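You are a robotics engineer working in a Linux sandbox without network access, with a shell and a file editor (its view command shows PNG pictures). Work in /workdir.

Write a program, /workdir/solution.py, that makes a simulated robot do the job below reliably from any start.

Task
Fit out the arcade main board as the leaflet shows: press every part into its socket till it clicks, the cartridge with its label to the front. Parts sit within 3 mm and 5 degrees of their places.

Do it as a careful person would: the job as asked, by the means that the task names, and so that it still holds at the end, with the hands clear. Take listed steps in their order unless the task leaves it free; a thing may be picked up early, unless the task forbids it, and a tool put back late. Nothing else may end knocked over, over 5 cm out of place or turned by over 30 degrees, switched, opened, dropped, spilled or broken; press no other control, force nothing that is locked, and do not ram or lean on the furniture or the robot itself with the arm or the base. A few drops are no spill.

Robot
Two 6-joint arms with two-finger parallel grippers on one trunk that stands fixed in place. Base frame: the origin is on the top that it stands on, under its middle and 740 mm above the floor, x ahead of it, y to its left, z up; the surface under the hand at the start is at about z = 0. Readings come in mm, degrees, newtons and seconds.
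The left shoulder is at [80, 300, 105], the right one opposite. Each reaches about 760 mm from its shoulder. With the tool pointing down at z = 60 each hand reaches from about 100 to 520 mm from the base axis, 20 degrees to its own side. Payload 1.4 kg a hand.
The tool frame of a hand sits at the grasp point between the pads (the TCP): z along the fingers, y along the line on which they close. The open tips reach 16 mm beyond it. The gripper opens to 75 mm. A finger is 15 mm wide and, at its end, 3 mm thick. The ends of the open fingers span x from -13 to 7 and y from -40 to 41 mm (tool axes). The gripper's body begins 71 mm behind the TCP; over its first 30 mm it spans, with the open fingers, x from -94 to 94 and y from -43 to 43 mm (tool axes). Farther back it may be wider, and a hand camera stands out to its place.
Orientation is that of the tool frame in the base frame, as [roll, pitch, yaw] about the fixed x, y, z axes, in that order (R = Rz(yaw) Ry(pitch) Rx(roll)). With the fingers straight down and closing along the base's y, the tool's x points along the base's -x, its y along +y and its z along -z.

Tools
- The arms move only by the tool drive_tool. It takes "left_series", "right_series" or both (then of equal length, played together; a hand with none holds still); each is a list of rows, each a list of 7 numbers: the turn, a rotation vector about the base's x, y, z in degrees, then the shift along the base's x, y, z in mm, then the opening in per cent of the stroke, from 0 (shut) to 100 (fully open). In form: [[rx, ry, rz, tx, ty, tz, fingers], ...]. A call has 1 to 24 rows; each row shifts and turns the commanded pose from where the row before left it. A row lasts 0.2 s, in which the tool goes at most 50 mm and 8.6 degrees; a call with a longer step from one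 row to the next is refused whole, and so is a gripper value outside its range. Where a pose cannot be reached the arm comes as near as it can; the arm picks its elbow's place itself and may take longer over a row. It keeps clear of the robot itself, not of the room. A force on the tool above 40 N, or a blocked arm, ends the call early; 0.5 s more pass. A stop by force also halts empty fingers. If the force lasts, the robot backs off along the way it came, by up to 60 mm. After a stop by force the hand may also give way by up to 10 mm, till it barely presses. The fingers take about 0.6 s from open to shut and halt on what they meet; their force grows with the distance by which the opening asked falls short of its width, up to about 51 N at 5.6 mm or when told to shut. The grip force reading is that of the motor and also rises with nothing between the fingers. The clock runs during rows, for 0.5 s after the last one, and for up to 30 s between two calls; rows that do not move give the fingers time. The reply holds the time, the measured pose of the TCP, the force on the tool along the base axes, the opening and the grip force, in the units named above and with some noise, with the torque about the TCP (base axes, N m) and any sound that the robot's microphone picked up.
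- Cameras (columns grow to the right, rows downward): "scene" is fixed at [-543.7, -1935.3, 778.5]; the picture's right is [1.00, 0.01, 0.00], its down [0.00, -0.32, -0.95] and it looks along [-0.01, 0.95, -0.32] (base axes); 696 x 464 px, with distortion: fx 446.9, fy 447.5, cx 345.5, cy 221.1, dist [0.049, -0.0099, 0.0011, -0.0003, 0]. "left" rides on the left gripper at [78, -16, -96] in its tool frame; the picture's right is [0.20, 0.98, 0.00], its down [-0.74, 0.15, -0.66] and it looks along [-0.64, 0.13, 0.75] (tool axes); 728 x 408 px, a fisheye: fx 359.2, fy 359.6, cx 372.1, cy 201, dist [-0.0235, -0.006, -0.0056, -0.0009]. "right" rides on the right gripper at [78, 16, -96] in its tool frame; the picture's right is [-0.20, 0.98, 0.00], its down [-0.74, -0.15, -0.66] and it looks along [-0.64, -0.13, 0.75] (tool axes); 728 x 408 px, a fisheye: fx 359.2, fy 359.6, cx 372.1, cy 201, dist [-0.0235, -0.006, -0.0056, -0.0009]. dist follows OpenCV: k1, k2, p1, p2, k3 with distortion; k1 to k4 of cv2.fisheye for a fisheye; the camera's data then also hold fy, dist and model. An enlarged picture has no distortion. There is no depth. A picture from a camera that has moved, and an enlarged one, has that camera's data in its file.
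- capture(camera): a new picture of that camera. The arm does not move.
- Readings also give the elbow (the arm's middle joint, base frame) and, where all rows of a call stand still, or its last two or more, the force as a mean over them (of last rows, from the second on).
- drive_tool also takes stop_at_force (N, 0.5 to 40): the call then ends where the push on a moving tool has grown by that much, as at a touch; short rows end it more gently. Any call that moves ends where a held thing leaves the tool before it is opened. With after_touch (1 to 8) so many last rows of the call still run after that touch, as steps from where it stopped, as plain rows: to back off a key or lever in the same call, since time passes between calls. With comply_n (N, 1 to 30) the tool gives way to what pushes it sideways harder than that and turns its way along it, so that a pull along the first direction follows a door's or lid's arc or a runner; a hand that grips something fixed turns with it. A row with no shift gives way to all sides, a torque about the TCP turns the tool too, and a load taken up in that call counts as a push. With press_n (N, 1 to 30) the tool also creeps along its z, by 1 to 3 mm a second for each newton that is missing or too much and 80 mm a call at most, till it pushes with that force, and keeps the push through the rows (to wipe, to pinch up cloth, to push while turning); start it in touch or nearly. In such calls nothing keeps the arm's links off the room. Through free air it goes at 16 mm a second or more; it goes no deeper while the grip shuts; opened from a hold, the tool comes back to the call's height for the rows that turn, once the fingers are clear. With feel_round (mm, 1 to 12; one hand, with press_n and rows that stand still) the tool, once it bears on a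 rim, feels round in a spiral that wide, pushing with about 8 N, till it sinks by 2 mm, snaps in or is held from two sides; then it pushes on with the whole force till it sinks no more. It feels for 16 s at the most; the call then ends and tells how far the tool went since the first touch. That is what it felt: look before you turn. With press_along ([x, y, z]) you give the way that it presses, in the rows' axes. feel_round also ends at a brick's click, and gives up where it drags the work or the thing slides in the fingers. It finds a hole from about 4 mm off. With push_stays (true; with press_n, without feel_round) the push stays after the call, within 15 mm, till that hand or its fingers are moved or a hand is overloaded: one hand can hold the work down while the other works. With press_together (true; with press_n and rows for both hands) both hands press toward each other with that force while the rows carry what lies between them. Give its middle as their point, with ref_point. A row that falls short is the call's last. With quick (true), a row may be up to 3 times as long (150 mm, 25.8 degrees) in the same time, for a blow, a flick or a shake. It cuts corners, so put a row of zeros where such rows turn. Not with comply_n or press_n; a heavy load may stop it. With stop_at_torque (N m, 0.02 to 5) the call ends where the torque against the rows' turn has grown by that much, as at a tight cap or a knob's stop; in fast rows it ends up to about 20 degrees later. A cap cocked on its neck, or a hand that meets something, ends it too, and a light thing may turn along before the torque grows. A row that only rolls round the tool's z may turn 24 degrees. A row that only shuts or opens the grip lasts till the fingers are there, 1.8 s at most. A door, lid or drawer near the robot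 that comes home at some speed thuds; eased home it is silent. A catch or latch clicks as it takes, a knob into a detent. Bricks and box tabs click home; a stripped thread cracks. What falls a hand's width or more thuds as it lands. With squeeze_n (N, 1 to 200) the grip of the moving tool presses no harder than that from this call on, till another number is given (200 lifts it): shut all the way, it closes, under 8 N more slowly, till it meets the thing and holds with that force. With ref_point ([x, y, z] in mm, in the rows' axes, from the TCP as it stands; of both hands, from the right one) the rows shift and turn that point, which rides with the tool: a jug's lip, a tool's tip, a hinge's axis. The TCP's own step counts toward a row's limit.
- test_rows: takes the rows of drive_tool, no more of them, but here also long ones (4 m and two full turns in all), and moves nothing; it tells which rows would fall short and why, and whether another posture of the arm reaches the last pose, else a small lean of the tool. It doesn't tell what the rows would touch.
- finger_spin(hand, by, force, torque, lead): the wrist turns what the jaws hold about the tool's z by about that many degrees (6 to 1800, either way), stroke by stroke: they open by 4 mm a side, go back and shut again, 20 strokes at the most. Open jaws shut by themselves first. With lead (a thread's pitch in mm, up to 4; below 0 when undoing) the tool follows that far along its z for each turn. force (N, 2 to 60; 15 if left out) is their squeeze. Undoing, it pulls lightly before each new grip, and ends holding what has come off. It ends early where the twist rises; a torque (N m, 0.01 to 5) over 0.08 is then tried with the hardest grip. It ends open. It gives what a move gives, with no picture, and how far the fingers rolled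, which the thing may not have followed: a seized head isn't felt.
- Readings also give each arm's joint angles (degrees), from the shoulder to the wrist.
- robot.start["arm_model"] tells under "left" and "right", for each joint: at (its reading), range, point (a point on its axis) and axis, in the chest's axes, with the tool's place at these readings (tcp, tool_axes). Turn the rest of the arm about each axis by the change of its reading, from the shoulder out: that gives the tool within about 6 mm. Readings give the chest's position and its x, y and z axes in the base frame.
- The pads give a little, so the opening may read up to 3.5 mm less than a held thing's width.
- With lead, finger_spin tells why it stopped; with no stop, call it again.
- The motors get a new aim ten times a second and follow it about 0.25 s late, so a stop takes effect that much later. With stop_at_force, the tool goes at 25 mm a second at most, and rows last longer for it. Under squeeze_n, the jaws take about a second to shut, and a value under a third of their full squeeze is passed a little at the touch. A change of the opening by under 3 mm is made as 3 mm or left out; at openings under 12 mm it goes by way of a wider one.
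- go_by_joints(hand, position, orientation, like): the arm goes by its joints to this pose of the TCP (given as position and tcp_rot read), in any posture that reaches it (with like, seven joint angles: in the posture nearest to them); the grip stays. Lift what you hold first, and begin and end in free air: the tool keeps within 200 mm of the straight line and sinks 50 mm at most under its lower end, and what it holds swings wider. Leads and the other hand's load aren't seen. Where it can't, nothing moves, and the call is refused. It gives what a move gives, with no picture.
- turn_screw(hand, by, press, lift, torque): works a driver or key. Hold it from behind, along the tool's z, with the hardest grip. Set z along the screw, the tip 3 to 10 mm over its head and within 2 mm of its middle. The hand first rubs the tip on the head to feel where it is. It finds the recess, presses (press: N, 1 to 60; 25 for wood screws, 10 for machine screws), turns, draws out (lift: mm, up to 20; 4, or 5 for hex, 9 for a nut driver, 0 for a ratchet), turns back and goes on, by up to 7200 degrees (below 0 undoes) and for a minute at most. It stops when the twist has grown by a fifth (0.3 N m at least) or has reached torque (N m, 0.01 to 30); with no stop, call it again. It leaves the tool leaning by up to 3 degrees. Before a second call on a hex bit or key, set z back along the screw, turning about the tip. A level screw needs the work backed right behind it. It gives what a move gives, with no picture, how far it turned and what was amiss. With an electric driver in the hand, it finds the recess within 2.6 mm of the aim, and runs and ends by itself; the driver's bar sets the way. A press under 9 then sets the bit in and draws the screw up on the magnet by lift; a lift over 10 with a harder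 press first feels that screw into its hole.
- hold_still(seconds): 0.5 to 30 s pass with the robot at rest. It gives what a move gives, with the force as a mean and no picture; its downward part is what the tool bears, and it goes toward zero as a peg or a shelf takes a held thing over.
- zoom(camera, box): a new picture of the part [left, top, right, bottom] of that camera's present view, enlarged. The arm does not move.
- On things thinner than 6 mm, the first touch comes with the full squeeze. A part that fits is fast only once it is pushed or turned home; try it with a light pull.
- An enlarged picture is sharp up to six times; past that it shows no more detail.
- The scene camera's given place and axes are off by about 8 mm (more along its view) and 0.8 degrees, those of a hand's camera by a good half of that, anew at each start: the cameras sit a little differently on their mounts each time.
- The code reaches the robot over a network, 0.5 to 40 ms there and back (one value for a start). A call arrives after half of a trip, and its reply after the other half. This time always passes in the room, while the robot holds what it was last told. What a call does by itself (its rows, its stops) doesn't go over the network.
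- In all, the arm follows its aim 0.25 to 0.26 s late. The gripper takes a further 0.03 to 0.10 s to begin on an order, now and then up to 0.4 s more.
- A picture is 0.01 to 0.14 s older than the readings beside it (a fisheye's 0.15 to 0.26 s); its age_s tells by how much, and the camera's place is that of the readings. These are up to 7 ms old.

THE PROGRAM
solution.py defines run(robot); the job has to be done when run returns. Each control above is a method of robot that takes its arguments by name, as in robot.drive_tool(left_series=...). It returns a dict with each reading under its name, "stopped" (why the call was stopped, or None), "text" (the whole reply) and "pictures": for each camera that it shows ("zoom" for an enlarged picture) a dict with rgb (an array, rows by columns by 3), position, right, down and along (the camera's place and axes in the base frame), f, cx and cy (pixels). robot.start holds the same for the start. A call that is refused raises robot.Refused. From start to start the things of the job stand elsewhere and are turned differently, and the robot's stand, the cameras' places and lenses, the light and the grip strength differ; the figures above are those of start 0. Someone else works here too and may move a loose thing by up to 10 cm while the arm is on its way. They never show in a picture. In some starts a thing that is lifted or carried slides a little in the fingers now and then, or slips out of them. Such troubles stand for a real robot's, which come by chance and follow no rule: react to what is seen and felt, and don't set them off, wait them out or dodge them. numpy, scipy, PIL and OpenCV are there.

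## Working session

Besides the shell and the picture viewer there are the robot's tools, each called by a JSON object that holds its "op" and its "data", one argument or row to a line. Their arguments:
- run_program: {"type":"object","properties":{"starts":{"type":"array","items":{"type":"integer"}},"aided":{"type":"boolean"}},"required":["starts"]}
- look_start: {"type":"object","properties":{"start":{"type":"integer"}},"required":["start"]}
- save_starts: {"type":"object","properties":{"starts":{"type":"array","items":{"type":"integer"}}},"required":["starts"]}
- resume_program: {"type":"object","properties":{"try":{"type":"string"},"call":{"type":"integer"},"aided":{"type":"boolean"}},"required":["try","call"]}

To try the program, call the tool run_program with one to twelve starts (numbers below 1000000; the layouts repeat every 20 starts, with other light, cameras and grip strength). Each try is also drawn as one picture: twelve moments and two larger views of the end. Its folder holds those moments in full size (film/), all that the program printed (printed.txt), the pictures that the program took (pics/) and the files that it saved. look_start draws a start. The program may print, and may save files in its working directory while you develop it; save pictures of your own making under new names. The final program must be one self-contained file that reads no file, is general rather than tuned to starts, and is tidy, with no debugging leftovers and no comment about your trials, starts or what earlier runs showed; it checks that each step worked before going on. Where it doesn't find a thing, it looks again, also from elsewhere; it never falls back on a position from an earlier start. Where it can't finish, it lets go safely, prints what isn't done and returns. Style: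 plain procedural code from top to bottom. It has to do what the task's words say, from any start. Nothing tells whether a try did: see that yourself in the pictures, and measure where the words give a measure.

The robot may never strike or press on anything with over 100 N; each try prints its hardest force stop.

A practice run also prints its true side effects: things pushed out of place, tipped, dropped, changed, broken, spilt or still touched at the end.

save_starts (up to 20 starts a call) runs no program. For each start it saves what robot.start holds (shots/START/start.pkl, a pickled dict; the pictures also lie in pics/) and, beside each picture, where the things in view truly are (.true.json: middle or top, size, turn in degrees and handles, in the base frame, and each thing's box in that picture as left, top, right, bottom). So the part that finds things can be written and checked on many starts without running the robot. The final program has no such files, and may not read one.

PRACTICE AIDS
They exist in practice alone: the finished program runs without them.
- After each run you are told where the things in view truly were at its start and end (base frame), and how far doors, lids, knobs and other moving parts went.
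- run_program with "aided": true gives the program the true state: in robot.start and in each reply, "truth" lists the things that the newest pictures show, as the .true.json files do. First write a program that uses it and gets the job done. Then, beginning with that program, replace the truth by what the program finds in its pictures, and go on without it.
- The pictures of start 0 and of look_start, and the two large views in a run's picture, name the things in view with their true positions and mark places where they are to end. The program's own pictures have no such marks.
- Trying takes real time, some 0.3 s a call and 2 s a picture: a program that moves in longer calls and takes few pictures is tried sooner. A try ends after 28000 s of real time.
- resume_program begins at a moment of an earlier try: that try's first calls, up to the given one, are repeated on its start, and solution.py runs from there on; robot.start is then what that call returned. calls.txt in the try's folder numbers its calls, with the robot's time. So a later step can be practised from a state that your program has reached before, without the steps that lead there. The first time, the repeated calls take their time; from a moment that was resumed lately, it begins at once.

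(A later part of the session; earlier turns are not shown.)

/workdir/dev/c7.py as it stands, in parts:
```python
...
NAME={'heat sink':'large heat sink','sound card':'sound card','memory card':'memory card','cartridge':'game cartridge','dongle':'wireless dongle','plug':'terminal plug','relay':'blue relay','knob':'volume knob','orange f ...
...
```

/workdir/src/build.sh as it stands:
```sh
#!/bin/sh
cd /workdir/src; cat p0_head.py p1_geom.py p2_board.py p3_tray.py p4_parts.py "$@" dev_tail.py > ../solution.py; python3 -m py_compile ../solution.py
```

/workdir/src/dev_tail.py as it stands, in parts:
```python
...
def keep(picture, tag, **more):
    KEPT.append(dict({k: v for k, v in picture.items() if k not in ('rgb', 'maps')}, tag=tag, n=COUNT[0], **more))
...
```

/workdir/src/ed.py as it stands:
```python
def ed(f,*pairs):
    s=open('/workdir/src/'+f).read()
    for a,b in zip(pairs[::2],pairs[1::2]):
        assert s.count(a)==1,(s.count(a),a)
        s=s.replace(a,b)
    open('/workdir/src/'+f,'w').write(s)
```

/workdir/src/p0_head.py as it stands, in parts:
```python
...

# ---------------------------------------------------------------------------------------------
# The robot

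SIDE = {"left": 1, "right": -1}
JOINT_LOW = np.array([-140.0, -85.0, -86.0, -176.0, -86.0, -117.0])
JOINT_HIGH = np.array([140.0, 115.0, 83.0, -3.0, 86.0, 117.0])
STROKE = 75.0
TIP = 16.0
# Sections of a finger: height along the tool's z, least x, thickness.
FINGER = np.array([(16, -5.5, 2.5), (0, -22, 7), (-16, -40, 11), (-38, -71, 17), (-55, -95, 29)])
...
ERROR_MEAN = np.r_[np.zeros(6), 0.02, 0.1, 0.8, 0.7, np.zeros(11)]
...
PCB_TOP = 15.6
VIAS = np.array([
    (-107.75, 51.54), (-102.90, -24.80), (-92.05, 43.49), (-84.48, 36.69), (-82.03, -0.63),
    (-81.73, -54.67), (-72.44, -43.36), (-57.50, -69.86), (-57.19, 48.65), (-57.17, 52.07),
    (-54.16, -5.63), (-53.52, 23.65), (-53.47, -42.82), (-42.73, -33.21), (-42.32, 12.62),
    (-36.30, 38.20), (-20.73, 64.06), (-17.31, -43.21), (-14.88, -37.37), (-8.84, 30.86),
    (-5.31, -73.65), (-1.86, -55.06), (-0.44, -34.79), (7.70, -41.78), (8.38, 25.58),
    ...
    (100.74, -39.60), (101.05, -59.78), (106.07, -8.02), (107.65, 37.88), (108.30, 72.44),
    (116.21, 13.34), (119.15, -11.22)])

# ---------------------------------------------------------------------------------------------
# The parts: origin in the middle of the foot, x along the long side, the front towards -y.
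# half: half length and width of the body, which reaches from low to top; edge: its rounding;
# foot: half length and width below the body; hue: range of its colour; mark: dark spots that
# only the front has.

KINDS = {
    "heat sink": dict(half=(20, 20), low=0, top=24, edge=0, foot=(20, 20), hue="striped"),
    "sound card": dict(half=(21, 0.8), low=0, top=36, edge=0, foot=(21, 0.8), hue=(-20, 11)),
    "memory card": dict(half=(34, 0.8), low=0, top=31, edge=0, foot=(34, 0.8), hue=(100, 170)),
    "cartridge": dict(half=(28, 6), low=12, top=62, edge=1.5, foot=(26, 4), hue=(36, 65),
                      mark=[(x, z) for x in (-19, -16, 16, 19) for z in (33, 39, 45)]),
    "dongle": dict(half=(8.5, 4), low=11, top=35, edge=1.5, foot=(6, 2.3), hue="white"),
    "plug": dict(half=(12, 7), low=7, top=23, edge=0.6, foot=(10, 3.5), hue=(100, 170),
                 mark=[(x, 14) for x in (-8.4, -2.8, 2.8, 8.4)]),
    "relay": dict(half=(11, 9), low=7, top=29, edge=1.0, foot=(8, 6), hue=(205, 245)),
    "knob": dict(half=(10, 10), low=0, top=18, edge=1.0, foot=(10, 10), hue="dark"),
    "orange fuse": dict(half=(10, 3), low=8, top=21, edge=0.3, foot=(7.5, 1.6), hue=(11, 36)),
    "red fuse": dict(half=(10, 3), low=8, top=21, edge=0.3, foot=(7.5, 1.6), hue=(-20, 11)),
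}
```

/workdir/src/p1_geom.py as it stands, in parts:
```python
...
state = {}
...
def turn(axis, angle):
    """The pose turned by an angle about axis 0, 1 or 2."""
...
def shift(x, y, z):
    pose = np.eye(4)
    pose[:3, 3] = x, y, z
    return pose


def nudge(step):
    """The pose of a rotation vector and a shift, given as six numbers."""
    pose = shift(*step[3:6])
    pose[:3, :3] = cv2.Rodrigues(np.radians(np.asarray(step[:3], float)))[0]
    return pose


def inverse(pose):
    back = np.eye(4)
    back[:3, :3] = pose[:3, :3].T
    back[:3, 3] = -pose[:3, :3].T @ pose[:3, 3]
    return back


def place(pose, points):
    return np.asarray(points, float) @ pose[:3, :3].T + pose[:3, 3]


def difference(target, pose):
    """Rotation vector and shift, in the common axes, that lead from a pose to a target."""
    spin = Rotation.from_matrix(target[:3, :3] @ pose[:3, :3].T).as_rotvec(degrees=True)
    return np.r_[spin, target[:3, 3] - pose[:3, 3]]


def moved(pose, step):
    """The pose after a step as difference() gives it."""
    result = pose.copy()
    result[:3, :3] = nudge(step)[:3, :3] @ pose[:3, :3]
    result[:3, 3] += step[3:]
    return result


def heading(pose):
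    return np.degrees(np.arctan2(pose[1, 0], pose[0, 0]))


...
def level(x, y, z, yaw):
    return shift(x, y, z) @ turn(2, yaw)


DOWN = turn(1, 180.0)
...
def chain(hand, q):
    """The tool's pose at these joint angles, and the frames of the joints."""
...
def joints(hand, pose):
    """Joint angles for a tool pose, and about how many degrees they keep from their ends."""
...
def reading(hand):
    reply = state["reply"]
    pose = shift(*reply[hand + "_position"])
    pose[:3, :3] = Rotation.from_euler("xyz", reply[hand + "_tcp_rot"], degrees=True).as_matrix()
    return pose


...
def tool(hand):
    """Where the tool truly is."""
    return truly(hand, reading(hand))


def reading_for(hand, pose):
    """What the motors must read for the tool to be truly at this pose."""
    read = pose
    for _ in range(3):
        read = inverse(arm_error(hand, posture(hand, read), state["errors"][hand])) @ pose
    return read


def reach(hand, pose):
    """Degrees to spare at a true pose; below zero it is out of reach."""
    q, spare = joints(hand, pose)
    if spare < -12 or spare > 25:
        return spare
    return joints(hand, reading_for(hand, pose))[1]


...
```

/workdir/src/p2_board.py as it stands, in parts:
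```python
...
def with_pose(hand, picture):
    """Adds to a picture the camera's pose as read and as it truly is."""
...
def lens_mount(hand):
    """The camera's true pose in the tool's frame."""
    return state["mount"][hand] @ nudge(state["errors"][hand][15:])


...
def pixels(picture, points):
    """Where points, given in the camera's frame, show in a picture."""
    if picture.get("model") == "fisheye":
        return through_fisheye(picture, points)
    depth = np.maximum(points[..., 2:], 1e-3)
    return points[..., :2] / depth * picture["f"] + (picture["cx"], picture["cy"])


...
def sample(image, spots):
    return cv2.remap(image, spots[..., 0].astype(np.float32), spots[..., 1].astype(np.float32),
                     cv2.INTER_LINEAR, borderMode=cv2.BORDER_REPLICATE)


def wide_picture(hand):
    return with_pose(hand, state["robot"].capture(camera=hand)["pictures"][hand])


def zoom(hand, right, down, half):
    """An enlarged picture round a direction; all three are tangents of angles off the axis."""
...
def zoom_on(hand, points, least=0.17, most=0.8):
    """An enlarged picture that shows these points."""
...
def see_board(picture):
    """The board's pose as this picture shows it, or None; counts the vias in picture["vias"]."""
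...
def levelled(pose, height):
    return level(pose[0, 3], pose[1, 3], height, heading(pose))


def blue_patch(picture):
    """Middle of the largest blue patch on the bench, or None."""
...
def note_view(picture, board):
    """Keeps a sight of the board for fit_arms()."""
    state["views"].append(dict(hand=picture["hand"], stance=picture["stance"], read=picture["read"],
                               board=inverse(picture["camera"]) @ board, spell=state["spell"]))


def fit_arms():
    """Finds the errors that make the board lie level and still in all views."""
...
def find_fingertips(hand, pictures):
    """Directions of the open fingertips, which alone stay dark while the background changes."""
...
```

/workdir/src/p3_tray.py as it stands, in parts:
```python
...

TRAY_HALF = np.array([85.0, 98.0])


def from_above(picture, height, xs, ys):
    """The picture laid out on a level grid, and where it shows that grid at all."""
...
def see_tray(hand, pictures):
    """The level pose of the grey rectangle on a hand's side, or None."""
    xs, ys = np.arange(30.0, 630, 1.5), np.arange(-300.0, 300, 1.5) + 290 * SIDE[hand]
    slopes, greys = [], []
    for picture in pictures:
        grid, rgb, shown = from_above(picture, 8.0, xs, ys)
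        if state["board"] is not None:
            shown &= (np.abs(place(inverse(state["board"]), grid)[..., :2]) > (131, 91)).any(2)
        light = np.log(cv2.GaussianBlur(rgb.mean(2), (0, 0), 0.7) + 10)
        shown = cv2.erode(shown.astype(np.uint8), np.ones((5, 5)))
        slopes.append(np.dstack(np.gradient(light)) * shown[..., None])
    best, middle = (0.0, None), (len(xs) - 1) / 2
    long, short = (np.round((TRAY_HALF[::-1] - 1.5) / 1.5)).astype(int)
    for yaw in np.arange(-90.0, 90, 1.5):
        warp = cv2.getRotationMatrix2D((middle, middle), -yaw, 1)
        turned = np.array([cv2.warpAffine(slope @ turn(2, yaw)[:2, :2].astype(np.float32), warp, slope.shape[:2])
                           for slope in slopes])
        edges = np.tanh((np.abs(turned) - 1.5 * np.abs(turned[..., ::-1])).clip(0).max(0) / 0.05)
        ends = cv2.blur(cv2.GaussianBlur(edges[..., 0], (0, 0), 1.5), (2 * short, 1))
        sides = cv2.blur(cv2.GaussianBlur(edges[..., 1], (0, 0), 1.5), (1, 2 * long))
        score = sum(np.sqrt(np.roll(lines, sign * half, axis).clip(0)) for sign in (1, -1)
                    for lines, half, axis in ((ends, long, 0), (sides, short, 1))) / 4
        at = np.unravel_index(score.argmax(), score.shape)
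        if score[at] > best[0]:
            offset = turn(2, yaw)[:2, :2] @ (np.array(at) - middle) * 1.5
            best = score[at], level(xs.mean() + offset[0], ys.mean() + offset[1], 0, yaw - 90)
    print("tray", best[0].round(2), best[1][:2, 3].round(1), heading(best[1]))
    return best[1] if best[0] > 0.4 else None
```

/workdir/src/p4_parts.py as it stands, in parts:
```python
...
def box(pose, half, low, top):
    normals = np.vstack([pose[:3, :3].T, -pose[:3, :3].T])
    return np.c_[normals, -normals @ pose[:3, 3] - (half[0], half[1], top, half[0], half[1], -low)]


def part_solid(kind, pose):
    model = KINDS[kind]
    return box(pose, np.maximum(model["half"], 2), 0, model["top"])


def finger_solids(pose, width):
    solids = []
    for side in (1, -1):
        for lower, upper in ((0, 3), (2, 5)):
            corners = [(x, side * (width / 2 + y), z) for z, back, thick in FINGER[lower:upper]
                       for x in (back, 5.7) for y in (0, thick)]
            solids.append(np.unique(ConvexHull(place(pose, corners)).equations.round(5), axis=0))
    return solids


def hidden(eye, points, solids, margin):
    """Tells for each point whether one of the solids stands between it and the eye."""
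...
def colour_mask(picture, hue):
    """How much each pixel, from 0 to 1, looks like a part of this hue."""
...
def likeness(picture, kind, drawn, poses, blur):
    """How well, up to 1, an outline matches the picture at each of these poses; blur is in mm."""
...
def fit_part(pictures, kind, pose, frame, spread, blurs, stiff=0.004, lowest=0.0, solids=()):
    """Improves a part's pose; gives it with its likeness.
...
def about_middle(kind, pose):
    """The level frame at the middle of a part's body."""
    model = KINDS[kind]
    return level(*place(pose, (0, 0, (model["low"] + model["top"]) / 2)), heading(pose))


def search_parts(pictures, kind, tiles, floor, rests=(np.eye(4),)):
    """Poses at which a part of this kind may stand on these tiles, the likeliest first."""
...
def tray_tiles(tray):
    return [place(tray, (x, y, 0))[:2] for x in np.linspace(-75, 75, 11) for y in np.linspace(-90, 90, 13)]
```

```bash
cd /workdir/src; python3 - <<'E'
from ed import ed
s=open('p1_geom.py').read()
i=s.index('# ---------------------------------------------------------------------------------------------\n# Moving')
s=s[:i]+'''def strained(hand, read, point, force, twist=0.0):
    """The command that makes the soft joints, at this reading, exert a force through a point."""
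    q = joints(hand, read)[0]
    ideal, frames = chain(hand, q)
    axes = np.array([frame[:3, axis] for frame, axis in zip(frames, (2, 1, 1, 1, 0, 2))])
    moments = np.cross(point - np.array([frame[:3, 3] for frame in frames]), force) / 1000
    torques = (axes * (moments + (0, 0, twist))).sum(1)
    return moved(read, difference(chain(hand, q + torques * JOINT_GIVE)[0], ideal))


def eased(hand, pose, spare=4.0):
    """The pose, leaned about the TCP no more than it takes to bring it within reach."""
    out = np.degrees(np.arctan2(pose[1, 3] - 300 * SIDE[hand], pose[0, 3] - 60))
    axis, leaned = -turn(2, out)[:3, 1], pose
    for lean in range(0, 46, 3):
        leaned = moved(pose, np.r_[lean * axis, 0, 0, 0])
        q = joints(hand, leaned)[0]
        if q[3] < JOINT_HIGH[3] - spare and q[2] > JOINT_LOW[2] + 28:
            break
    return leaned


# ---------------------------------------------------------------------------------------------
# Moving

def drive(hand, commands, length=30.0, **options):
    """Leads the commanded pose through a list of poses; tells whether it got to the end."""
    opening = float(np.clip(100 * state["opening"][hand] / STROKE, 0, 100))
    steps = []
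    for before, after in zip([state["command"][hand], *commands], commands):
        step = difference(after, before)
        count = int(max(np.linalg.norm(step[3:]) / length, np.linalg.norm(step[:3]) / 7.5)) + 1
        steps += [step / count] * count
    for first in range(0, len(steps), 24):
        rows = [[*map(float, step), opening] for step in steps[first:first + 24]]
        reply = state["robot"].drive_tool(**{hand + "_series": rows}, **options)
        state["reply"] = reply
        state["clicked"] |= "click" in reply["text"]
        if reply["stopped"] or "out of reach" in reply["text"]:
            state["command"][hand], state["slack"][hand] = reading(hand), np.zeros(6)
            print("   DRIVE", [l for l in reply["text"].splitlines() if not l.startswith(("left_", "right_", "clock", "chest"))])  #D
            return False
    state["command"][hand] = commands[-1]
    return True


def command_for(hand, pose):
    """The command that brings the tool, coming from above, to rest at a true pose."""
    return moved(reading_for(hand, pose), state["slack"][hand])


def sweep(hand, start, end):
    """Poses between two others, evenly spaced in the joints and never sagging."""
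    first, last = joints(hand, start)[0], joints(hand, end)[0]
    count = int(max(np.abs(last - first).max() / 6, np.linalg.norm((end - start)[:3, 3]) / 25)) + 1
    poses = []
    for share in np.arange(1, count) / count:
        pose = chain(hand, first + (last - first) * share)[0]
        pose[2, 3] = max(pose[2, 3], start[2, 3] + (end - start)[2, 3] * share)
        poses.append(eased(hand, pose, 1.0))
    return poses


def lead_in(hand, end):
    """A command just above another, from which every joint comes in from one known side.

    Friction and play then leave the arm the same way each time it comes to rest.
    """
    q = joints(hand, end)[0]
    rise = joints(hand, shift(0, 0, 5) @ end)[0] - q
    rise[1:4] = np.sign(rise[1:4]) * np.maximum(np.abs(rise[1:4]), 0.55)
    rise[[0, 4, 5]] += 0.6, 0.6, 1.0
    return moved(end, difference(chain(hand, q + rise)[0], chain(hand, q)[0]))


def settle(hand, pose, by_way_of=()):
    """Brings the tool to rest at a true pose near by, or at the end of a list of commands."""
    end = command_for(hand, pose)
    lead = lead_in(hand, end)
    if not drive(hand, [*by_way_of, lead, lead, moved(lead, difference(end, lead) / 2), end, end]):
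        return False
    slack = difference(end, reading(hand))
    if np.abs(slack[3:]).max() < 6:
        state["slack"][hand] = slack
    return True


def glide(hand, pose, length=15.0):
    """Moves the tool along a straight line to a true pose."""
    return drive(hand, [command_for(hand, pose)], length)


def set_opening(hand, width):
    state["opening"][hand] = width
    return drive(hand, [state["command"][hand]] * 3)


def grip_width(hand):
    return state["reply"][hand + "_grip_width"]


def facing(hand, x, y, z, roll=0.0, lean=0.0, side=0.0):
    """Tool pose whose heading is counted from the line out of the arm's foot."""
    out = np.degrees(np.arctan2(y - 300 * SIDE[hand], x - 60))
    return shift(x, y, z) @ turn(2, out) @ turn(1, -lean) @ turn(0, side) @ turn(2, roll) @ DOWN


def overhead(hand, pose):
    """The reachable pose over another at which fingers and load clear everything."""
    points = [(x, y, TIP) for x in (-6, 6) for y in (-40, 40)] + [(-95, 0, -55)]
    if state["held"][hand]:
        points += list(place(state["held"][hand]["in hand"], part_corners(state["held"][hand]["kind"])))
    above = eased(hand, pose)
    for _ in range(3):
        rise = above[2, 3] - pose[2, 3] + max(CLEAR_HEIGHT - place(above, points)[:, 2].min(), 0)
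        above = eased(hand, shift(0, 0, rise) @ pose)
    return above


def fly(hand, pose, opening=None):
    """Goes up, across and down to a true pose; the fingers take a new opening at the top."""
    here = tool(hand)
    if opening is not None and opening > state["opening"][hand] and here[2, 3] < CLEAR_HEIGHT:
        if not drive(hand, [command_for(hand, overhead(hand, here))]):
            return False
    if opening is not None:
        state["opening"][hand] = opening
    start, end = overhead(hand, here), overhead(hand, pose)
    way = [start, *sweep(hand, start, end), end] if np.abs(difference(pose, here)).max() > 12 else []
    if end[2, 3] > pose[2, 3] + 30 and way:
        way.append(eased(hand, shift(0, 0, 25) @ pose))
    return settle(hand, pose, [command_for(hand, each) for each in way])


def park(hand):
    return fly(hand, facing(hand, 230, 400 * SIDE[hand], 140))
'''
open('p1_geom.py','w').write(s)
ed('p0_head.py','''STROKE = 75.0
''','''# Degrees by which each joint gives way to one N m.
JOINT_GIVE = np.array([0.72, 0.74, 0.82, 6.5, 6.4, 5.7])
CLEAR_HEIGHT = 90.0
STROKE = 75.0
''',
'''(116.21, 13.34), (119.15, -11.22)])
''','''(116.21, 13.34), (119.15, -11.22)])
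BOARD_HALF = np.array([128.0, 88.0])
TRAY_HALF = np.array([85.0, 98.0])
TRAY_FLOOR = 5.0

# The sockets in the leaflet's order: the part that each takes, its x and y, and the heights of
# its floor and its mouth.
SOCKETS = {
    "CPU": ("heat sink", -10, -3, 0.8, 4.8),
    "SOUND": ("sound card", -88, -8, 0.8, 5.8),
    "RAM 2": ("memory card", -78, 30, 0.8, 5.8),
    "RAM 1": ("memory card", -78, 62, 0.8, 5.8),
    "GAME": ("cartridge", 24, 58, 0.8, 11.8),
    "USB": ("dongle", 96, -26, 0.8, 8.8),
    "KEYS": ("plug", 96, 56, 0.8, 6.8),
    "STICK": ("plug", 96, 14, 0.8, 6.8),
    "K1": ("relay", -98, -54, 0.8, 6.8),
    "K2": ("relay", -62, -54, 0.8, 6.8),
    "K3": ("relay", -26, -54, 0.8, 6.8),
    "VOL": ("knob", 90, -60, 7.0, 17.0),
    "5 A": ("orange fuse", 46, -56, 0.8, 6.8),
    "10 A": ("red fuse", 12, -56, 0.8, 6.8),
}
''')
s=open('p0_head.py').read()
s=s[:s.index('# half: half length')]+'''# half: half length and width of the body, which reaches from low to top; edge: its rounding;
# foot: half length and width below the body; tips: height at which the fingertips hold it;
# hue: range of its colour; mark: dark spots that only the front has.

KINDS = {
    "heat sink": dict(half=(20, 20), low=0, top=24, edge=0, foot=(20, 20), tips=9, hue="striped"),
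    "sound card": dict(half=(21, 0.8), low=0, top=36, edge=0, foot=(21, 0.8), tips=16, hue=(-20, 11)),
    "memory card": dict(half=(34, 0.8), low=0, top=31, edge=0, foot=(34, 0.8), tips=14, hue=(100, 170)),
    "cartridge": dict(half=(28, 6), low=12, top=62, edge=1.5, foot=(26, 4), tips=38, hue=(36, 65),
                      mark=[(x, z) for x in (-19, -16, 16, 19) for z in (33, 39, 45)]),
    "dongle": dict(half=(8.5, 4), low=11, top=35, edge=1.5, foot=(6, 2.3), tips=18, hue="white"),
    "plug": dict(half=(12, 7), low=7, top=23, edge=0.6, foot=(10, 3.5), tips=10, hue=(100, 170),
                 mark=[(x, 14) for x in (-8.4, -2.8, 2.8, 8.4)]),
    "relay": dict(half=(11, 9), low=7, top=29, edge=1.0, foot=(8, 6), tips=13, hue=(205, 245)),
    "knob": dict(half=(10, 10), low=0, top=18, edge=1.0, foot=(10, 10), tips=5, hue="dark"),
    "orange fuse": dict(half=(10, 3), low=8, top=21, edge=0.3, foot=(7.5, 1.6), tips=10, hue=(11, 36)),
    "red fuse": dict(half=(10, 3), low=8, top=21, edge=0.3, foot=(7.5, 1.6), tips=10, hue=(-20, 11)),
}
TRAY_KINDS = {"left": list(KINDS)[:4], "right": list(KINDS)[4:]}
'''
open('p0_head.py','w').write(s)
ed('p3_tray.py','''TRAY_HALF = np.array([85.0, 98.0])


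''','',
'''    slopes, greys = [], []''','''    slopes = []''',
'''heading(best[1]))
    return best[1] if best[0] > 0.4 else None''','''round(heading(best[1])))  #D
    return best[1] if best[0] > 0.76 else None''')
ed('p4_parts.py','''def finger_solids(''','''def part_corners(kind):
    x, y = KINDS[kind]["half"]
    return np.array(list(itertools.product((-x, x), (-y, y), (0, KINDS[kind]["top"]))), float)


def seat(name):
    """The pose of the seated part in the board's frame."""
    return shift(*SOCKETS[name][1:4])


def board_solids(filled):
    """The board, its sockets and the parts in the filled ones, in the board's frame."""
    solids = [box(np.eye(4), BOARD_HALF, -PCB_TOP, 0)]
    for name, (kind, x, y, floor, mouth) in SOCKETS.items():
        outside = (7, 7) if kind == "knob" else np.add(KINDS[kind]["foot"], 2.9)
        solids.append(box(shift(x, y, 0), outside, 0, floor if kind == "knob" else mouth))
        if name in filled:
            solids.append(part_solid(kind, seat(name)))
    return solids + [box(shift(x, y, 0), (4, 4), 0, 9) for x, y in ((-27, 38), (64, 30), (68, -35))]


def carried(pose, solids):
    return [planes @ inverse(pose) for planes in solids]


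def hand_points(width):
    """Points all over the fingers and under the gripper's body, in the tool's frame."""
    points = []
    for z in (16, 13, 10, 6, 2, -2, -7, -12, -18, -24, -31, -39, -47, -55):
        back, thick = (np.interp(-z, -FINGER[:, 0], FINGER[:, i]) for i in (1, 2))
        ys = width / 2 + np.linspace(0, thick, int(thick / 4) + 2)
        points += [(x, side * y, z) for x in (back, 5.7) for y in ys for side in (1, -1)]
        points += [(x, side * y, z) for x in np.arange(back, 5.7, 3.0 if z > -10 else 6.0)
                   for y in ys[[0, -1]] for side in (1, -1)]
    points += [(x, y, -71) for x in np.linspace(-94, 94, 25) for y in np.linspace(-43, 43, 9)]
    return np.array(points + [(110, y, -96) for y in (-40, 0, 40)], float)


def clearance(points, solids):
    """About how far the nearest of the points is from the solids."""
    return min(((points @ planes[:, :3].T + planes[:, 3]).max(1).min() for planes in solids), default=99.0)


def finger_solids(''')
ed('p2_board.py','''    """Keeps a sight of the board for fit_arms()."""
''','''    """Keeps a sight of the board for fit_arms(); a new spell begins where the board has moved."""
    if state["board"] is not None and np.linalg.norm((board - state["board"])[:2, 3]) > 18:
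        state["spell"] += 1
    state["board"] = levelled(board, PCB_TOP)
''')
E
cat > p5_look.py <<'E'


# ---------------------------------------------------------------------------------------------
# Looking round

def view_pose(hand, target, height, roll=0.0, side=0.0, ahead=-0.3):
    """A reachable pose from which the camera looks at a point from a tool height, or None."""
    for lean in range(0, 41, 5):
        pose = facing(hand, *target[:2], height, roll, lean, side)
        for _ in range(3):
            camera = pose @ lens_mount(hand)
            ray = camera[:3, :3] @ (0, ahead, 1)
            hit = camera[:3, 3] + ray * (target[2] - camera[2, 3]) / ray[2]
            pose = facing(hand, *(pose[:2, 3] + target[:2] - hit[:2]), height, roll, lean, side)
        if reach(hand, pose) > 4 and clearance(place(pose, hand_points(STROKE)), [TRUNK]) > 15:
            return pose
    return None


def use(hand):
    """Gets the other hand out of the way."""
    if state["busy"] not in (None, hand):
        park(state["busy"])
    state["busy"] = hand


def find_board(hand):
    """Looks for the board from afar, then for its vias; tells whether it was found."""
    use(hand)
    for x, y, z in ((250, 220, 155), (300, 110, 140), (330, 300, 140), (220, 40, 130)):
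        fly(hand, eased(hand, facing(hand, x, y * SIDE[hand], z, 0, 3)), STROKE)
        middle = blue_patch(wide_picture(hand))
        pose = None if middle is None else view_pose(hand, middle, 130)
        if pose is not None:
            fly(hand, pose)
            picture = zoom(hand, 0, -0.25, 0.55)
            board = see_board(picture)
            if board is not None:
                note_view(picture, board)
                if not state["calibrated"][hand]:
                    fit_arms()
                return True
    return False


def calibrate(hand, views):
    """Looks at the board from several sides and learns the arm's errors from it."""
    use(hand)
    pictures = []
    for height, roll, side, dx, dy in views:
        aim = state["board"][:3, 3] + (dx, dy * SIDE[hand], 0)
        pose = view_pose(hand, aim, height, roll * SIDE[hand], side)
        if pose is not None and fly(hand, pose, STROKE):
            pictures.append(zoom(hand, 0, -0.25, 0.55))
            board = see_board(pictures[-1])
            if board is not None:
                note_view(pictures[-1], board)
            elif not find_board(hand):
                return
    fit_arms()
    if hand not in state["tips"] and len(pictures) > 2:
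        tips = find_fingertips(hand, pictures)
        if tips is not None:
            state["tips"][hand] = tips
            fit_arms()
    state["calibrated"][hand] = True
    print(hand, "vias", [p["vias"] for p in pictures], "tips", hand in state["tips"], "rms", fit_arms()[42:].std().round(2))  #D


def find_tray(hand):
    use(hand)
    pictures = []
    for x, y in ((250, 290), (330, 220), (300, 380), (240, 160), (210, 400), (380, 300)):
        fly(hand, eased(hand, facing(hand, x, y * SIDE[hand], 160)), STROKE)
        pictures.append(zoom(hand, 0, -0.4, 0.8))
        tray = see_tray(hand, pictures) if len(pictures) > 1 else None
        if tray is not None:
            state["trays"][hand] = tray
            return True
    return False


def front_first(pictures, kind, pose):
    """The pose, turned half round if the part's front mark is on its other side."""
    model, darkness, weights = KINDS[kind], np.zeros(2), np.zeros(2)
    ways = [pose, pose @ turn(2, 180)]
    for picture, way in itertools.product(pictures, (0, 1)):
        eye = picture["camera"][:3, 3]
        points = place(ways[way], [(x, -model["half"][1], z) for x, z in model["mark"]])
        slant = (points.mean(0) - eye) @ ways[way][:3, 1] / np.linalg.norm(points.mean(0) - eye)
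        spots = pixels(picture, place(inverse(picture["camera"]), points))
        shown = ~hidden(eye, points, finger_solids(picture["tool"], picture["width"]), 1.0)
        shown &= (spots > 0).all(1) & (spots < len(picture["rgb"])).all(1)
        if slant > 0.1 and shown.any():
            dark = 1 - sample(colour_mask(picture, model["hue"]), spots[None, shown]).mean()
            darkness[way] += slant * shown.mean() * (dark - 0.3)
            weights[way] += slant * shown.mean()
    print("   front", kind, (darkness / (weights + 1e-9)).round(2), weights.round(2))  #D
    return ways[int(darkness[1] > darkness[0])]


def survey(hand):
    """Finds the parts in a hand's tray and lists them in state["parts"]."""
    use(hand)
    tray, pictures = state["trays"][hand], []
    for roll in (0, 75, -75):
        pose = view_pose(hand, tray[:3, 3] + (0, 0, 15), 130, roll, 0, -0.45)
        if pose is not None and fly(hand, pose, STROKE):
            pictures.append(zoom(hand, 0, -0.4, 0.62))
            keep(pictures[-1], "tray")  #D
    state["parts"] = [part for part in state["parts"] if part["hand"] != hand]
    for kind in TRAY_KINDS[hand]:
        wanted = sum(socket[0] == kind and name not in state["filled"] for name, socket in SOCKETS.items())
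        fits = search_parts(pictures, kind, tray_tiles(tray), TRAY_FLOOR) if wanted else []
        for pose, match in fits[:wanted]:
            if match > ENOUGH.get(kind, 0.48):
                if "mark" in KINDS[kind]:
                    pose = front_first(pictures, kind, pose)
                elif pose[:3, 0] @ tray[:3, 0] < 0:
                    pose = pose @ turn(2, 180)
                state["parts"].append(dict(kind=kind, pose=pose, hand=hand))
        print("  found", kind, [(f[0][:3, 3].round().tolist(), round(heading(f[0])), round(f[1], 2)) for f in fits[:wanted]])  #D


ENOUGH = {"knob": 0.34, "dongle": 0.4}
TRUNK = box(np.eye(4), (50, 50), 0, 600)
FIRST_VIEWS = ((125, 70, 8, -30, 30), (95, 30, -10, 40, 40), (95, -30, 0, -50, 0),
               (120, -80, 8, 0, -30), (95, -60, -8, 20, 40), (100, 0, 8, -20, -40))
LATER_VIEWS = ((110, 80, 0, 20, -40), (105, 0, 0, -30, 50), (110, -80, 0, 30, 30))
E
cat > p6_plan.py <<'E'


# ---------------------------------------------------------------------------------------------
# Choosing grasps

def thickness(kind, quarter):
    return max(2 * KINDS[kind]["half"][1 - quarter % 2], 4)


def grasp(kind, quarter, lean):
    """The tool's pose in the part's frame: turned by quarters, leaned about the pads."""
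    pads = shift(0, 0, KINDS[kind]["tips"] + 6) @ turn(2, 90 * quarter) @ turn(1, lean)
    return pads @ shift(0, 0, TIP - 6) @ DOWN


def reach_cost(hand, pose):
    """What speaks against working at this pose: ends of the joints, the trunk near by."""
    spare = min(reach(hand, pose), reach(hand, shift(0, 0, 22) @ pose) + 1)
    near = min(np.hypot(*place(pose, point)[:2]) for point in ((-94, 0, -71), (0, 0, 0), (110, 0, -96)))
    return 1000.0 if spare < 3 or near < 75 else 0.3 * max(14 - spare, 0) ** 2 + 0.5 * max(105 - near, 0)


def room_cost(gap):
    return 1000.0 if gap < 0.7 else 3 * max(4 - gap, 0) ** 2


def socket_grasps(name, hand, filled):
    """The grasps that leave room at a socket, as (cost, quarter, lean)."""
    kind, solids, options = SOCKETS[name][0], board_solids(filled), []
    vias = np.c_[VIAS, np.zeros(len(VIAS))]
    for quarter, lean in itertools.product((0, 2) if "card" in kind else range(4), (0, -10, 10, -20, 20, -30, 30)):
        pose, width = seat(name) @ grasp(kind, quarter, lean), thickness(kind, quarter)
        cost = room_cost(clearance(place(pose, hand_points(max(width + 7, 13))), solids))
        if cost < 1000:
            pose = shift(0, 0, SOCKETS[name][4]) @ pose
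            camera = pose @ lens_mount(hand)
            seen = place(inverse(camera), vias)
            shown = (np.abs(seen[:, :2] / seen[:, 2:] - (0, -0.1)) < 0.7).all(1) & (seen[:, 2] < 210)
            shown &= ~hidden(camera[:3, 3], vias, finger_solids(pose, width) + solids[1:], -0.1)
            cost += 0.8 * abs(lean) + 2 * max(11 - shown.sum(), 0)
            cost += 0 if quarter % 2 == 0 or kind in ("knob", "heat sink") else 10 if width < 30 else 30
            options.append((cost, quarter, lean))
    return options


def pick_options(part):
    """The grasps that leave room where a part stands: {(quarter, lean): (cost, pose, opening)}.

    The pose is the part's, turned about where it looks the same all round.
    """
    kind, hand, options = part["kind"], part["hand"], {}
    solids = [part_solid(other["kind"], other["pose"]) for other in state["parts"] if other is not part]
    solids += carried(state["board"], board_solids(state["filled"]))
    solids.append(box(levelled(part["pose"], 0), (99, 99), -9, part["pose"][2, 3] + 1))
    turns = range(0, 360, 30) if kind == "knob" else (0,) if kind == "cartridge" else (0, 180)
    for quarter, lean, angle in itertools.product(range(4), (0, -10, 10, -20, 20, -30, 30), turns):
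        pose = part["pose"] @ turn(2, angle)
        at = pose @ grasp(kind, quarter, lean)
        cost = reach_cost(hand, at) + (0 if angle == 0 or kind == "knob" else 80 if kind == "plug" else 3)
        for room in (11, 7):
            opening = min(max(thickness(kind, quarter) + room, 13), STROKE)
            if cost + (11 - room) < options.get((quarter, lean), [1000])[0]:
                total = cost + 11 - room + room_cost(clearance(place(at, hand_points(opening)), solids))
                if total < options.get((quarter, lean), [1000])[0]:
                    options[quarter, lean] = total, pose, opening
    return options


def best_plan(name, board, filled):
    """The cheapest way to bring a fitting part to a socket with the board at this pose."""
    kind, best = SOCKETS[name][0], dict(cost=1000.0)
    for part in state["parts"]:
        if part["kind"] != kind:
            continue
        hand, key = part["hand"], (name, part["hand"], tuple(filled))
        if key not in state["grasps"]:
            state["grasps"][key] = sorted(socket_grasps(name, hand, filled))
        if "options" not in part:
            part["options"] = pick_options(part)
        for cost, quarter, lean in state["grasps"][key]:
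            more, pose, opening = part["options"].get((quarter, lean), (1000, None, 0))
            if cost + more < best["cost"]:
                grip = grasp(kind, quarter, lean)
                cost += more + reach_cost(hand, board @ seat(name) @ grip)
                if cost < best["cost"]:
                    best = dict(cost=cost, part=part, pose=pose, grip=grip, opening=opening,
                                width=thickness(kind, quarter), quarter=quarter, lean=lean)
    return best


# ---------------------------------------------------------------------------------------------
# Sliding the board to where the arms reach its sockets

def board_room(board):
    """How far the board at this pose stays from the trays, the loose parts and the robot."""
    rim = [(x, y, -10) for x in np.linspace(-128, 128, 17) for y in np.linspace(-88, 88, 12)]
    solids = [box(tray, TRAY_HALF, 0, 20) for tray in state["trays"].values()]
    solids += [TRUNK] + [box(shift(60, 300 * side, 0), (40, 102), 0, 20) for side in SIDE.values()]
    solids += [box(levelled(part["pose"], 0), (15, 15), 0, 20) for part in state["parts"]]
    return clearance(place(board, rim), solids)


def free_way(board, goal):
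    """Tells whether the board can slide straight to a goal without coming nearer to things."""
    room = board_room(board)
    return all(board_room(moved(board, share * difference(goal, board))) > min(12, room - 1 + 6 * share)
               for share in (1.0, 0.75, 0.5, 0.25))


def better_place(names):
    """A pose of the board that suits these sockets, above all the first, better; or None."""
    board = state["board"]

    def cost(pose):
        plans = [best_plan(name, pose, state["filled"] + names[:i])["cost"] for i, name in enumerate(names)]
        same = [(SOCKETS[name][0] in TRAY_KINDS["left"]) == (SOCKETS[names[0]][0] in TRAY_KINDS["left"])
                for name in names]
        return plans[0] + sum(min(each, 150 if near else 60) for each, near in zip(plans[1:], same[1:]))

    best = cost(board) - 40, None
    for x, y in itertools.product(range(210, 331, 20), range(-140, 141, 20)):
        goal = level(x, y, PCB_TOP, heading(board))
        if free_way(board, goal):
            total = cost(goal) + 0.05 * np.linalg.norm((goal - board)[:2, 3])
            if total < best[0]:
                best = total, goal
    return best[1]


def board_grip(goal):
    """The hand and the pose, in the board's frame, to slide the board by the CPU's frame."""
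    board, best = state["board"], (1000.0, None, None)
    way = (goal - board)[:3, 3] / np.linalg.norm((goal - board)[:3, 3])
    solids = board_solids(state["filled"])[2:]
    for hand, quarter, lean in itertools.product(SIDE, range(4), range(-30, 31, 10)):
        height = 0.6 + 5.6 * abs(np.sin(np.radians(lean)))
        grip = shift(*SOCKETS["CPU"][1:3], height) @ turn(2, 90 * quarter) @ turn(1, lean) @ shift(0, 0, TIP) @ DOWN
        poses = [board @ grip, moved(board, difference(goal, board) / 2) @ grip, goal @ grip]
        cost = abs(lean) + 15 * abs(way @ poses[0][:3, 1]) + max(reach_cost(hand, pose) for pose in poses)
        if cost < best[0]:
            spare = min(joints(hand, strained(hand, reading_for(hand, pose), pose[:3, 3], 13 * way))[1]
                        for pose in poses)
            cost += 0.5 * max(4 - spare, 0) ** 2 + room_cost(clearance(place(grip, hand_points(54)), solids))
            if cost < best[0]:
                best = cost, hand, grip
    print("   board grip", round(best[0]), best[1])  #D
    return best[1:]


def look_at_board(hand):
    """Finds the board's pose anew from where the hand is; gives it as seen, or None."""
    picture = zoom(hand, 0, -0.15, 0.7)
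    board = see_board(picture)
    keep(picture, "board", board=board)  #D
    if board is not None:
        state["board"] = levelled(board, PCB_TOP)
    return board


def slide_board(goal):
    """Takes the board by the CPU's frame and slides it; tells whether it got there."""
    hand, grip = board_grip(goal)
    if hand is None:
        return False
    use(hand)
    start = state["board"]
    fly(hand, eased(hand, shift(0, 0, 32) @ start @ grip), 54)
    for height in (8, 8, 0):
        board = look_at_board(hand)
        if board is None or np.linalg.norm((board - start)[:2, 3]) > 15:
            return False
        (settle if height else glide)(hand, shift(0, 0, height) @ board @ grip)
    down, held = np.array([0, 0, -2.0]), command_for(hand, board @ grip)
    drive(hand, [strained(hand, held, held[:3, 3], down)], 5)
    set_opening(hand, 0)
    start, pull, twist, share = tool(hand), np.zeros(3), 0.0, 0.0
    way = np.r_[(goal @ grip - start)[:2, 3], 0]
    length = np.linalg.norm(way)
    for _ in range(int(length / 12) + 9):
        lag = np.r_[(start - tool(hand))[:2, 3], 0] + share * way
        print("    slide %.2f" % share, lag.round(1), pull.round(1), round(twist, 2), difference(start, tool(hand)).round(1), grip_width(hand))  #D
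        if abs(grip_width(hand) - 45) > 4 or share == 1 and np.linalg.norm(lag) < 4:
            break
        pull = pull + 0.15 * lag if share else 6 * way / length
        pull *= min(1, 20 / np.linalg.norm(pull))
        twist = float(np.clip(twist + 0.03 * difference(start, tool(hand))[2], -0.3, 0.3))
        share = min(share + (14 if np.linalg.norm(lag) < 12 else 4) / length, 1)
        command = command_for(hand, shift(*share * way) @ start)
        if not drive(hand, [strained(hand, command, place(command, (0, 0, TIP)), pull + down, twist)], 7):
            break
    glide(hand, moved(tool(hand), np.r_[difference(start, tool(hand))[:2], 0, 0, 0, 0]), 10)
    set_opening(hand, 54)
    state["board"] = shift(*(tool(hand) - start)[:2, 3], 0) @ state["board"]
    state["spell"] += 1
    glide(hand, eased(hand, shift(0, 0, 45) @ tool(hand)))
    return look_at_board(hand) is not None and np.linalg.norm((state["board"] - goal)[:2, 3]) < 15
E
cat > p7_work.py <<'E'


# ---------------------------------------------------------------------------------------------
# Picking and pressing

def close_look(hand, kind, pose, margin):
    corners = place(pose, part_corners(kind))
    return zoom_on(hand, np.vstack([corners + margin * step for step in (*np.eye(3), *-np.eye(3))]))


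def see_standing(hand, part, spread):
    """Measures a standing part anew from where the hand is; tells whether it is still there."""
    kind, pose = part["kind"], part["pose"]
    picture = close_look(hand, kind, pose, 2 * spread + 3)
    others = [part_solid(other["kind"], other["pose"]) for other in state["parts"] if other is not part]
    pose, match = fit_part([picture], kind, pose, about_middle(kind, pose), (1, 1, 2 * spread, spread, spread, 0.8),
                           (1.2, 0.6, 0.3)[spread < 1.5:], lowest=6 * ("card" in kind), solids=others)
    keep(picture, "standing", kind=kind, pose=pose, match=match)  #D
    print("    standing %.2f" % match, difference(pose, part["pose"]).round(1), "z %.1f" % pose[2, 3])  #D
    part["pose"] = pose
    return match > 0.3


def see_held(hand, spread):
    """Measures how the part sits in the fingers; gives the likeness."""
    part = state["held"][hand]
    kind, pads = part["kind"], tool(hand) @ shift(0, 0, TIP - 6)
    pose = tool(hand) @ part["in hand"]
    picture = close_look(hand, kind, pose, 4)
    pose, match = fit_part([picture], kind, pose, pads, (0.5, 2 * spread, 0.7, spread, 0.3, spread), (0.6, 0.3, 0.15))
    keep(picture, "held", kind=kind, pose=pose, match=match)  #D
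    print("    held %.2f" % match, difference(inverse(tool(hand)) @ pose, part["in hand"]).round(1), "y %.2f" % place(inverse(tool(hand)) @ pose, (0, 0, KINDS[kind]["tips"]))[1], grip_width(hand))  #D
    part["in hand"] = inverse(tool(hand)) @ pose
    return match


def squared(kind, in_hand):
    """A part's pose in the tool's frame once the fingers have centred it and laid it flat."""
    axis = in_hand[:3, np.abs(in_hand[1, :3]).argmax()]
    spin = np.degrees(np.cross(axis * np.sign(axis[1]), (0, 1, 0)))
    middle = place(in_hand, (0, 0, KINDS[kind]["tips"] + 6))
    return shift(middle[0], 0, middle[2]) @ nudge(np.r_[spin, 0, 0, 0]) @ shift(*-middle) @ in_hand


def pick(plan):
    """Takes a part up; tells whether the hand holds it."""
    part, grip = plan["part"], plan["grip"]
    hand, kind = part["hand"], part["kind"]
    use(hand)
    part["pose"] = plan["pose"]
    over = shift(0, 0, KINDS[kind]["top"] - KINDS[kind]["tips"] + 10)
    fly(hand, eased(hand, over @ part["pose"] @ grip), plan["opening"])
    if not see_standing(hand, part, 2.0):
        return False
    target = levelled(part["pose"], part["pose"][2, 3]) @ grip
    settle(hand, target, [command_for(hand, eased(hand, over @ shift(0, 0, -5) @ target))] * 2)
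    for _ in range(3):
        if not see_standing(hand, part, 1.0):
            return False
        target = levelled(part["pose"], part["pose"][2, 3]) @ grip
        miss = place(inverse(tool(hand)), target[:3, 3])
        print("    miss", miss.round(1))  #D
        if np.all(np.abs(miss) < (1.8, 1.0, 1.8)):
            break
        settle(hand, target)
    part["in hand"] = squared(kind, inverse(tool(hand)) @ part["pose"])
    set_opening(hand, 0)
    if abs(grip_width(hand) - plan["width"] + 1) > 3.5:
        print("    bad width", grip_width(hand))  #D
        set_opening(hand, plan["opening"])
        return False
    state["parts"] = [other for other in state["parts"] if other is not part]
    state["held"][hand] = part
    glide(hand, eased(hand, shift(0, 0, 20) @ tool(hand)), 6)
    return see_held(hand, 0.7) > 0.3


def push(hand, pose, point, forces, length=6.0):
    """Presses straight down through a point with one force after the other."""
    command = command_for(hand, pose)
    point = place(command @ inverse(pose), point)
    return drive(hand, [strained(hand, command, point, (0, 0, -force)) for force in forces], length)


def insert(name, hand):
    """Brings the held part over its socket and presses it home; tells whether it clicked."""
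    part = state["held"][hand]
    kind, depth = part["kind"], SOCKETS[name][4] - SOCKETS[name][3]
    over = shift(0, 0, depth + 3)

    def tool_for(pose):
        return pose @ inverse(part["in hand"])

    def miss():
        return difference(inverse(board @ seat(name)) @ tool(hand) @ part["in hand"], np.eye(4))

    board = state["board"]
    fly(hand, eased(hand, shift(0, 0, 14) @ tool_for(board @ seat(name) @ over)))
    board = look_at_board(hand)
    if board is None or see_held(hand, 0.7) < 0.3:
        return False
    for attempt in range(3):
        for _ in range(4):
            settle(hand, tool_for(board @ seat(name) @ over))
            seen = look_at_board(hand)
            board = board if seen is None else seen
            print("    hover", miss().round(1), seen is not None)  #D
            if np.abs(miss()[3:5]).max() < 0.5:
                break
        state["clicked"] = False
        home = tool_for(board @ seat(name))
        glide(hand, home, 1.5)
        for force in (2, 5, 9, 13, 17, 21, 25, 29):
            push(hand, home, (board @ seat(name))[:3, 3], [force] * 2)
            reply = state["reply"]  #D
            print("    push", force, miss().round(1), reply[hand + "_contact_force"], [l for l in reply["text"].splitlines() if not l.startswith(("left", "right", "clock", "chest"))])  #D
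            if force == 2: look_at_board(hand); keep(close_look(hand, kind, tool(hand) @ part["in hand"], 4), "touch", kind=kind, pose=tool(hand) @ part["in hand"])  #D
            if state["clicked"] or force == 5 and miss()[5] > depth - 0.8:
                break
        push(hand, home, (board @ seat(name))[:3, 3], [1, 1], 12)
        if state["clicked"] or miss()[5] < 1.5:
            look_at_board(hand); see_held(hand, 0.7)  #D
            return True
    return False


def let_go(hand):
    state["held"][hand] = None
    set_opening(hand, max(grip_width(hand) + 8, 13))
    glide(hand, eased(hand, shift(0, 0, 35) @ tool(hand)), 8)


def main(robot):
    state.update(robot=robot, reply=robot.start, board=None, views=[], spell=0, tips={}, mount={}, trays={},
                 parts=[], filled=[], grasps={}, busy=None, clicked=False)
    for key, value in dict(opening=STROKE, errors=ERROR_MEAN, calibrated=False, held=None, slack=np.zeros(6)).items():
        state[key] = dict.fromkeys(SIDE, value)
    state["command"] = {hand: reading(hand) for hand in SIDE}
    for hand in SIDE:
        state["mount"][hand] = inverse(reading(hand)) @ with_pose(hand, robot.start["pictures"][hand])["read"]
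    park("right")
    for hand in SIDE:
        find_board(hand)
        calibrate(hand, FIRST_VIEWS)
    for hand in reversed(SIDE):
        find_tray(hand)
        survey(hand)
    for name in SOCKETS:
        left = [each for each in SOCKETS if each not in state["filled"]]
        left = left[left.index(name):]
        if name in ("CPU", "USB"):
            goal = better_place(left)
            if goal is not None:
                print("SLIDE", state["board"][:2, 3].round(), goal[:2, 3], slide_board(goal), state["board"][:2, 3].round(), round(heading(state["board"])))
        for part in state["parts"]:
            part.pop("options", None)
        plan = best_plan(name, state["board"], state["filled"])
        print(name, {k: v for k, v in plan.items() if k in ("cost", "quarter", "lean", "opening")}, "call", len(robot.log))
        if plan["cost"] >= 1000:
            continue
        hand = plan["part"]["hand"]
        if pick(plan) and insert(name, hand):
            state["filled"].append(name)
        let_go(hand)
        look_at_board(hand)
    park(state["busy"])
    print("filled", state["filled"])
E
./build.sh p5_look.py p6_plan.py p7_work.py; cd ../dev; cat > c9.py <<'E'
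from c7 import *
import time
INV={v:k for k,v in NAME.items()}
def setup(n):
    K,L,T=survey(20+n%20);st=S.state
    st.update(parts=[],filled=[],grasps={},held=dict(left=None,right=None))
    b=T[0];st['board']=S.level(*b['centre'][:2],15.6,b['yaw']);st['trays']={}
    for t in T:
        if t['name'] in INV:
            k=INV[t['name']];st['parts'].append(dict(kind=k,pose=S.level(*t['centre'][:2],5,t['yaw']),hand='left' if k in S.TRAY_KINDS['left'] else 'right'))
        if t['name']=='component tray': st['trays']['right']=S.level(*t['centre'][:2],0,t['yaw'])
        if t['name']=='game cartridge': st['trays']['left']=S.level(*t['centre'][:2],0,t['yaw'])@S.shift(-45,-45,0)
        if t['name']=='wireless dongle': st['trays']['right']=S.level(*t['centre'][:2],0,t['yaw'])@S.shift(-48,12,0)
for n in map(int,sys.argv[1:]):
    setup(n);st=S.state;t0=time.time();out=[];names=list(S.SOCKETS);b0=st['board']
    for i,name in enumerate(names):
        if name in('CPU','USB'):
            g=S.better_place(names[i:])
            if g is not None:
                S.board_grip(g);st['board']=g;out.append('->%d,%d'%tuple(g[:2,3]))
        for p in st['parts']: p.pop('options',None)
        p=S.best_plan(name,st['board'],st['filled']);st['filled'].append(name)
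        out.append('%d'%p['cost']+('' if p['cost']>=1000 else ('w' if p['quarter']%2 else '')+('/%d'%p['lean'] if p['lean'] else '')))
        if p['cost']<1000: st['parts']=[q for q in st['parts'] if q is not p['part']]
    if st['board'] is not b0: S.board_grip(b0)
    print(n,'%.0fs'%(time.time()-t0),b0[:2,3],round(S.heading(b0)),' '.join(out),flush=True)
E
(export OMP_NUM_THREADS=1; python3 c9.py 0 1 2 3 4 5 6 7 8 9 > ../v/o1.txt &  python3 c9.py 10 11 12 13 14 15 16 17 18 19 > ../v/o2.txt; wait); cat ../v/o1.txt ../v/o2.txt | sed 's/   board grip//' | tr '\n' '~' | sed 's/\(left\|right\|None\)~/\1 /g' | tr '~' '\n'
```

```text
 15 right  19 right 0 13s [408. -53.] -89 ->210,-60 0 0 0 3 8/-10 0 6 0 4 0 0 0 0 4
 10 right  3 right 1 13s [371. -35.] 104 ->210,-40 0w 11/-10 8/-10 10/-10 0 0 0 2 7 0 0 0w 0 0
2 11s [253.  24.] -72 0 0 0 3 3 0 1 0 8 0 1000 0 0 4
3 22s [227. -15.] -168 0 0 0 8/-10 0 13w 6 14 12/-10 4 1000 0w 13w 8
 10 right  10 right 4 18s [ 300. -153.] -178 ->210,-60 30/-20 3 8/-10 22/-20 6 13w 0 14 1 3 3 0w 13w 13w
5 16s [321.  38.] -89 0 0 0 3 8/-10 0 7 0 24/-20 8/-10 8/-10 0 3 4
 6 right  3 right 6 16s [376. -30.] 83 ->210,-40 0 8/-10 8/-10 8/-10 0 1 0 10w 10/10 0 0 0w 0 0
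 4 left  4 left 7 24s [317.  34.] -3 ->290,-40 0 2 0 3 0 0 8/-10 5 6 0 3 0 0 0
 6 left  6 left 8 19s [329.  20.] 78 ->210,0 0 8/-10 0 0 0 8/-10 12w 10w 10/10 0 0 7w 0 0
 2 left  2 left 9 19s [372.  23.] 106 ->230,-20 0w 8/-10 8/-10 8/-10 0 8/-10 0 0 5 0 0 10/-10 0 0
10 12s [255. -25.] -76 0 0 0 3 8/-10 0 2 10w 4 0 1000 0 0 7
 5 left  17 left 11 14s [362.  -1.] -86 ->250,-40 0 0 0 3 8/-10 0 6 17/20 0 0 3 0 0 4
12 16s [240.  17.] -94 0 0 0 3 1 0 6 0 11w 1 1000 0 0 7
 13 right  17 right 13 16s [401. -41.] -102 ->230,-40 0 0 0 3 8/-10 0 6 10w 5 0 0 0 0 4
14 13s [352. -16.] -78 0w 0 0 3 17/-20 0 0 4 12/-10 1 0 0 0 4
 8 right  17 right  15 right 15 34s [329.  14.] 172 ->250,60 0w 0 0 7 0 ->290,-40 0 0 0 18/-10 8/-10 2 0 0 4
 14 right  6 right 16 13s [389. -42.] 105 ->210,-40 0w 9/-10 8/-10 8/-10 0 0 7 0 3 0 0 0w 0 3
17 20s [312. -39.] -84 0w 0 0 3 16/-20 0 0 0 4 0 0 0 0 4
 2 right  16 left 18 15s [378. -51.] -99 ->230,-40 0 0 0 3 8/-10 0 6 0 4 0 0 0 0 4
 2 left  2 right 19 16s [333. -34.] 21 ->250,-80 0 0 0 0 0 0 0 10w 4 0 0 0 0 3
```

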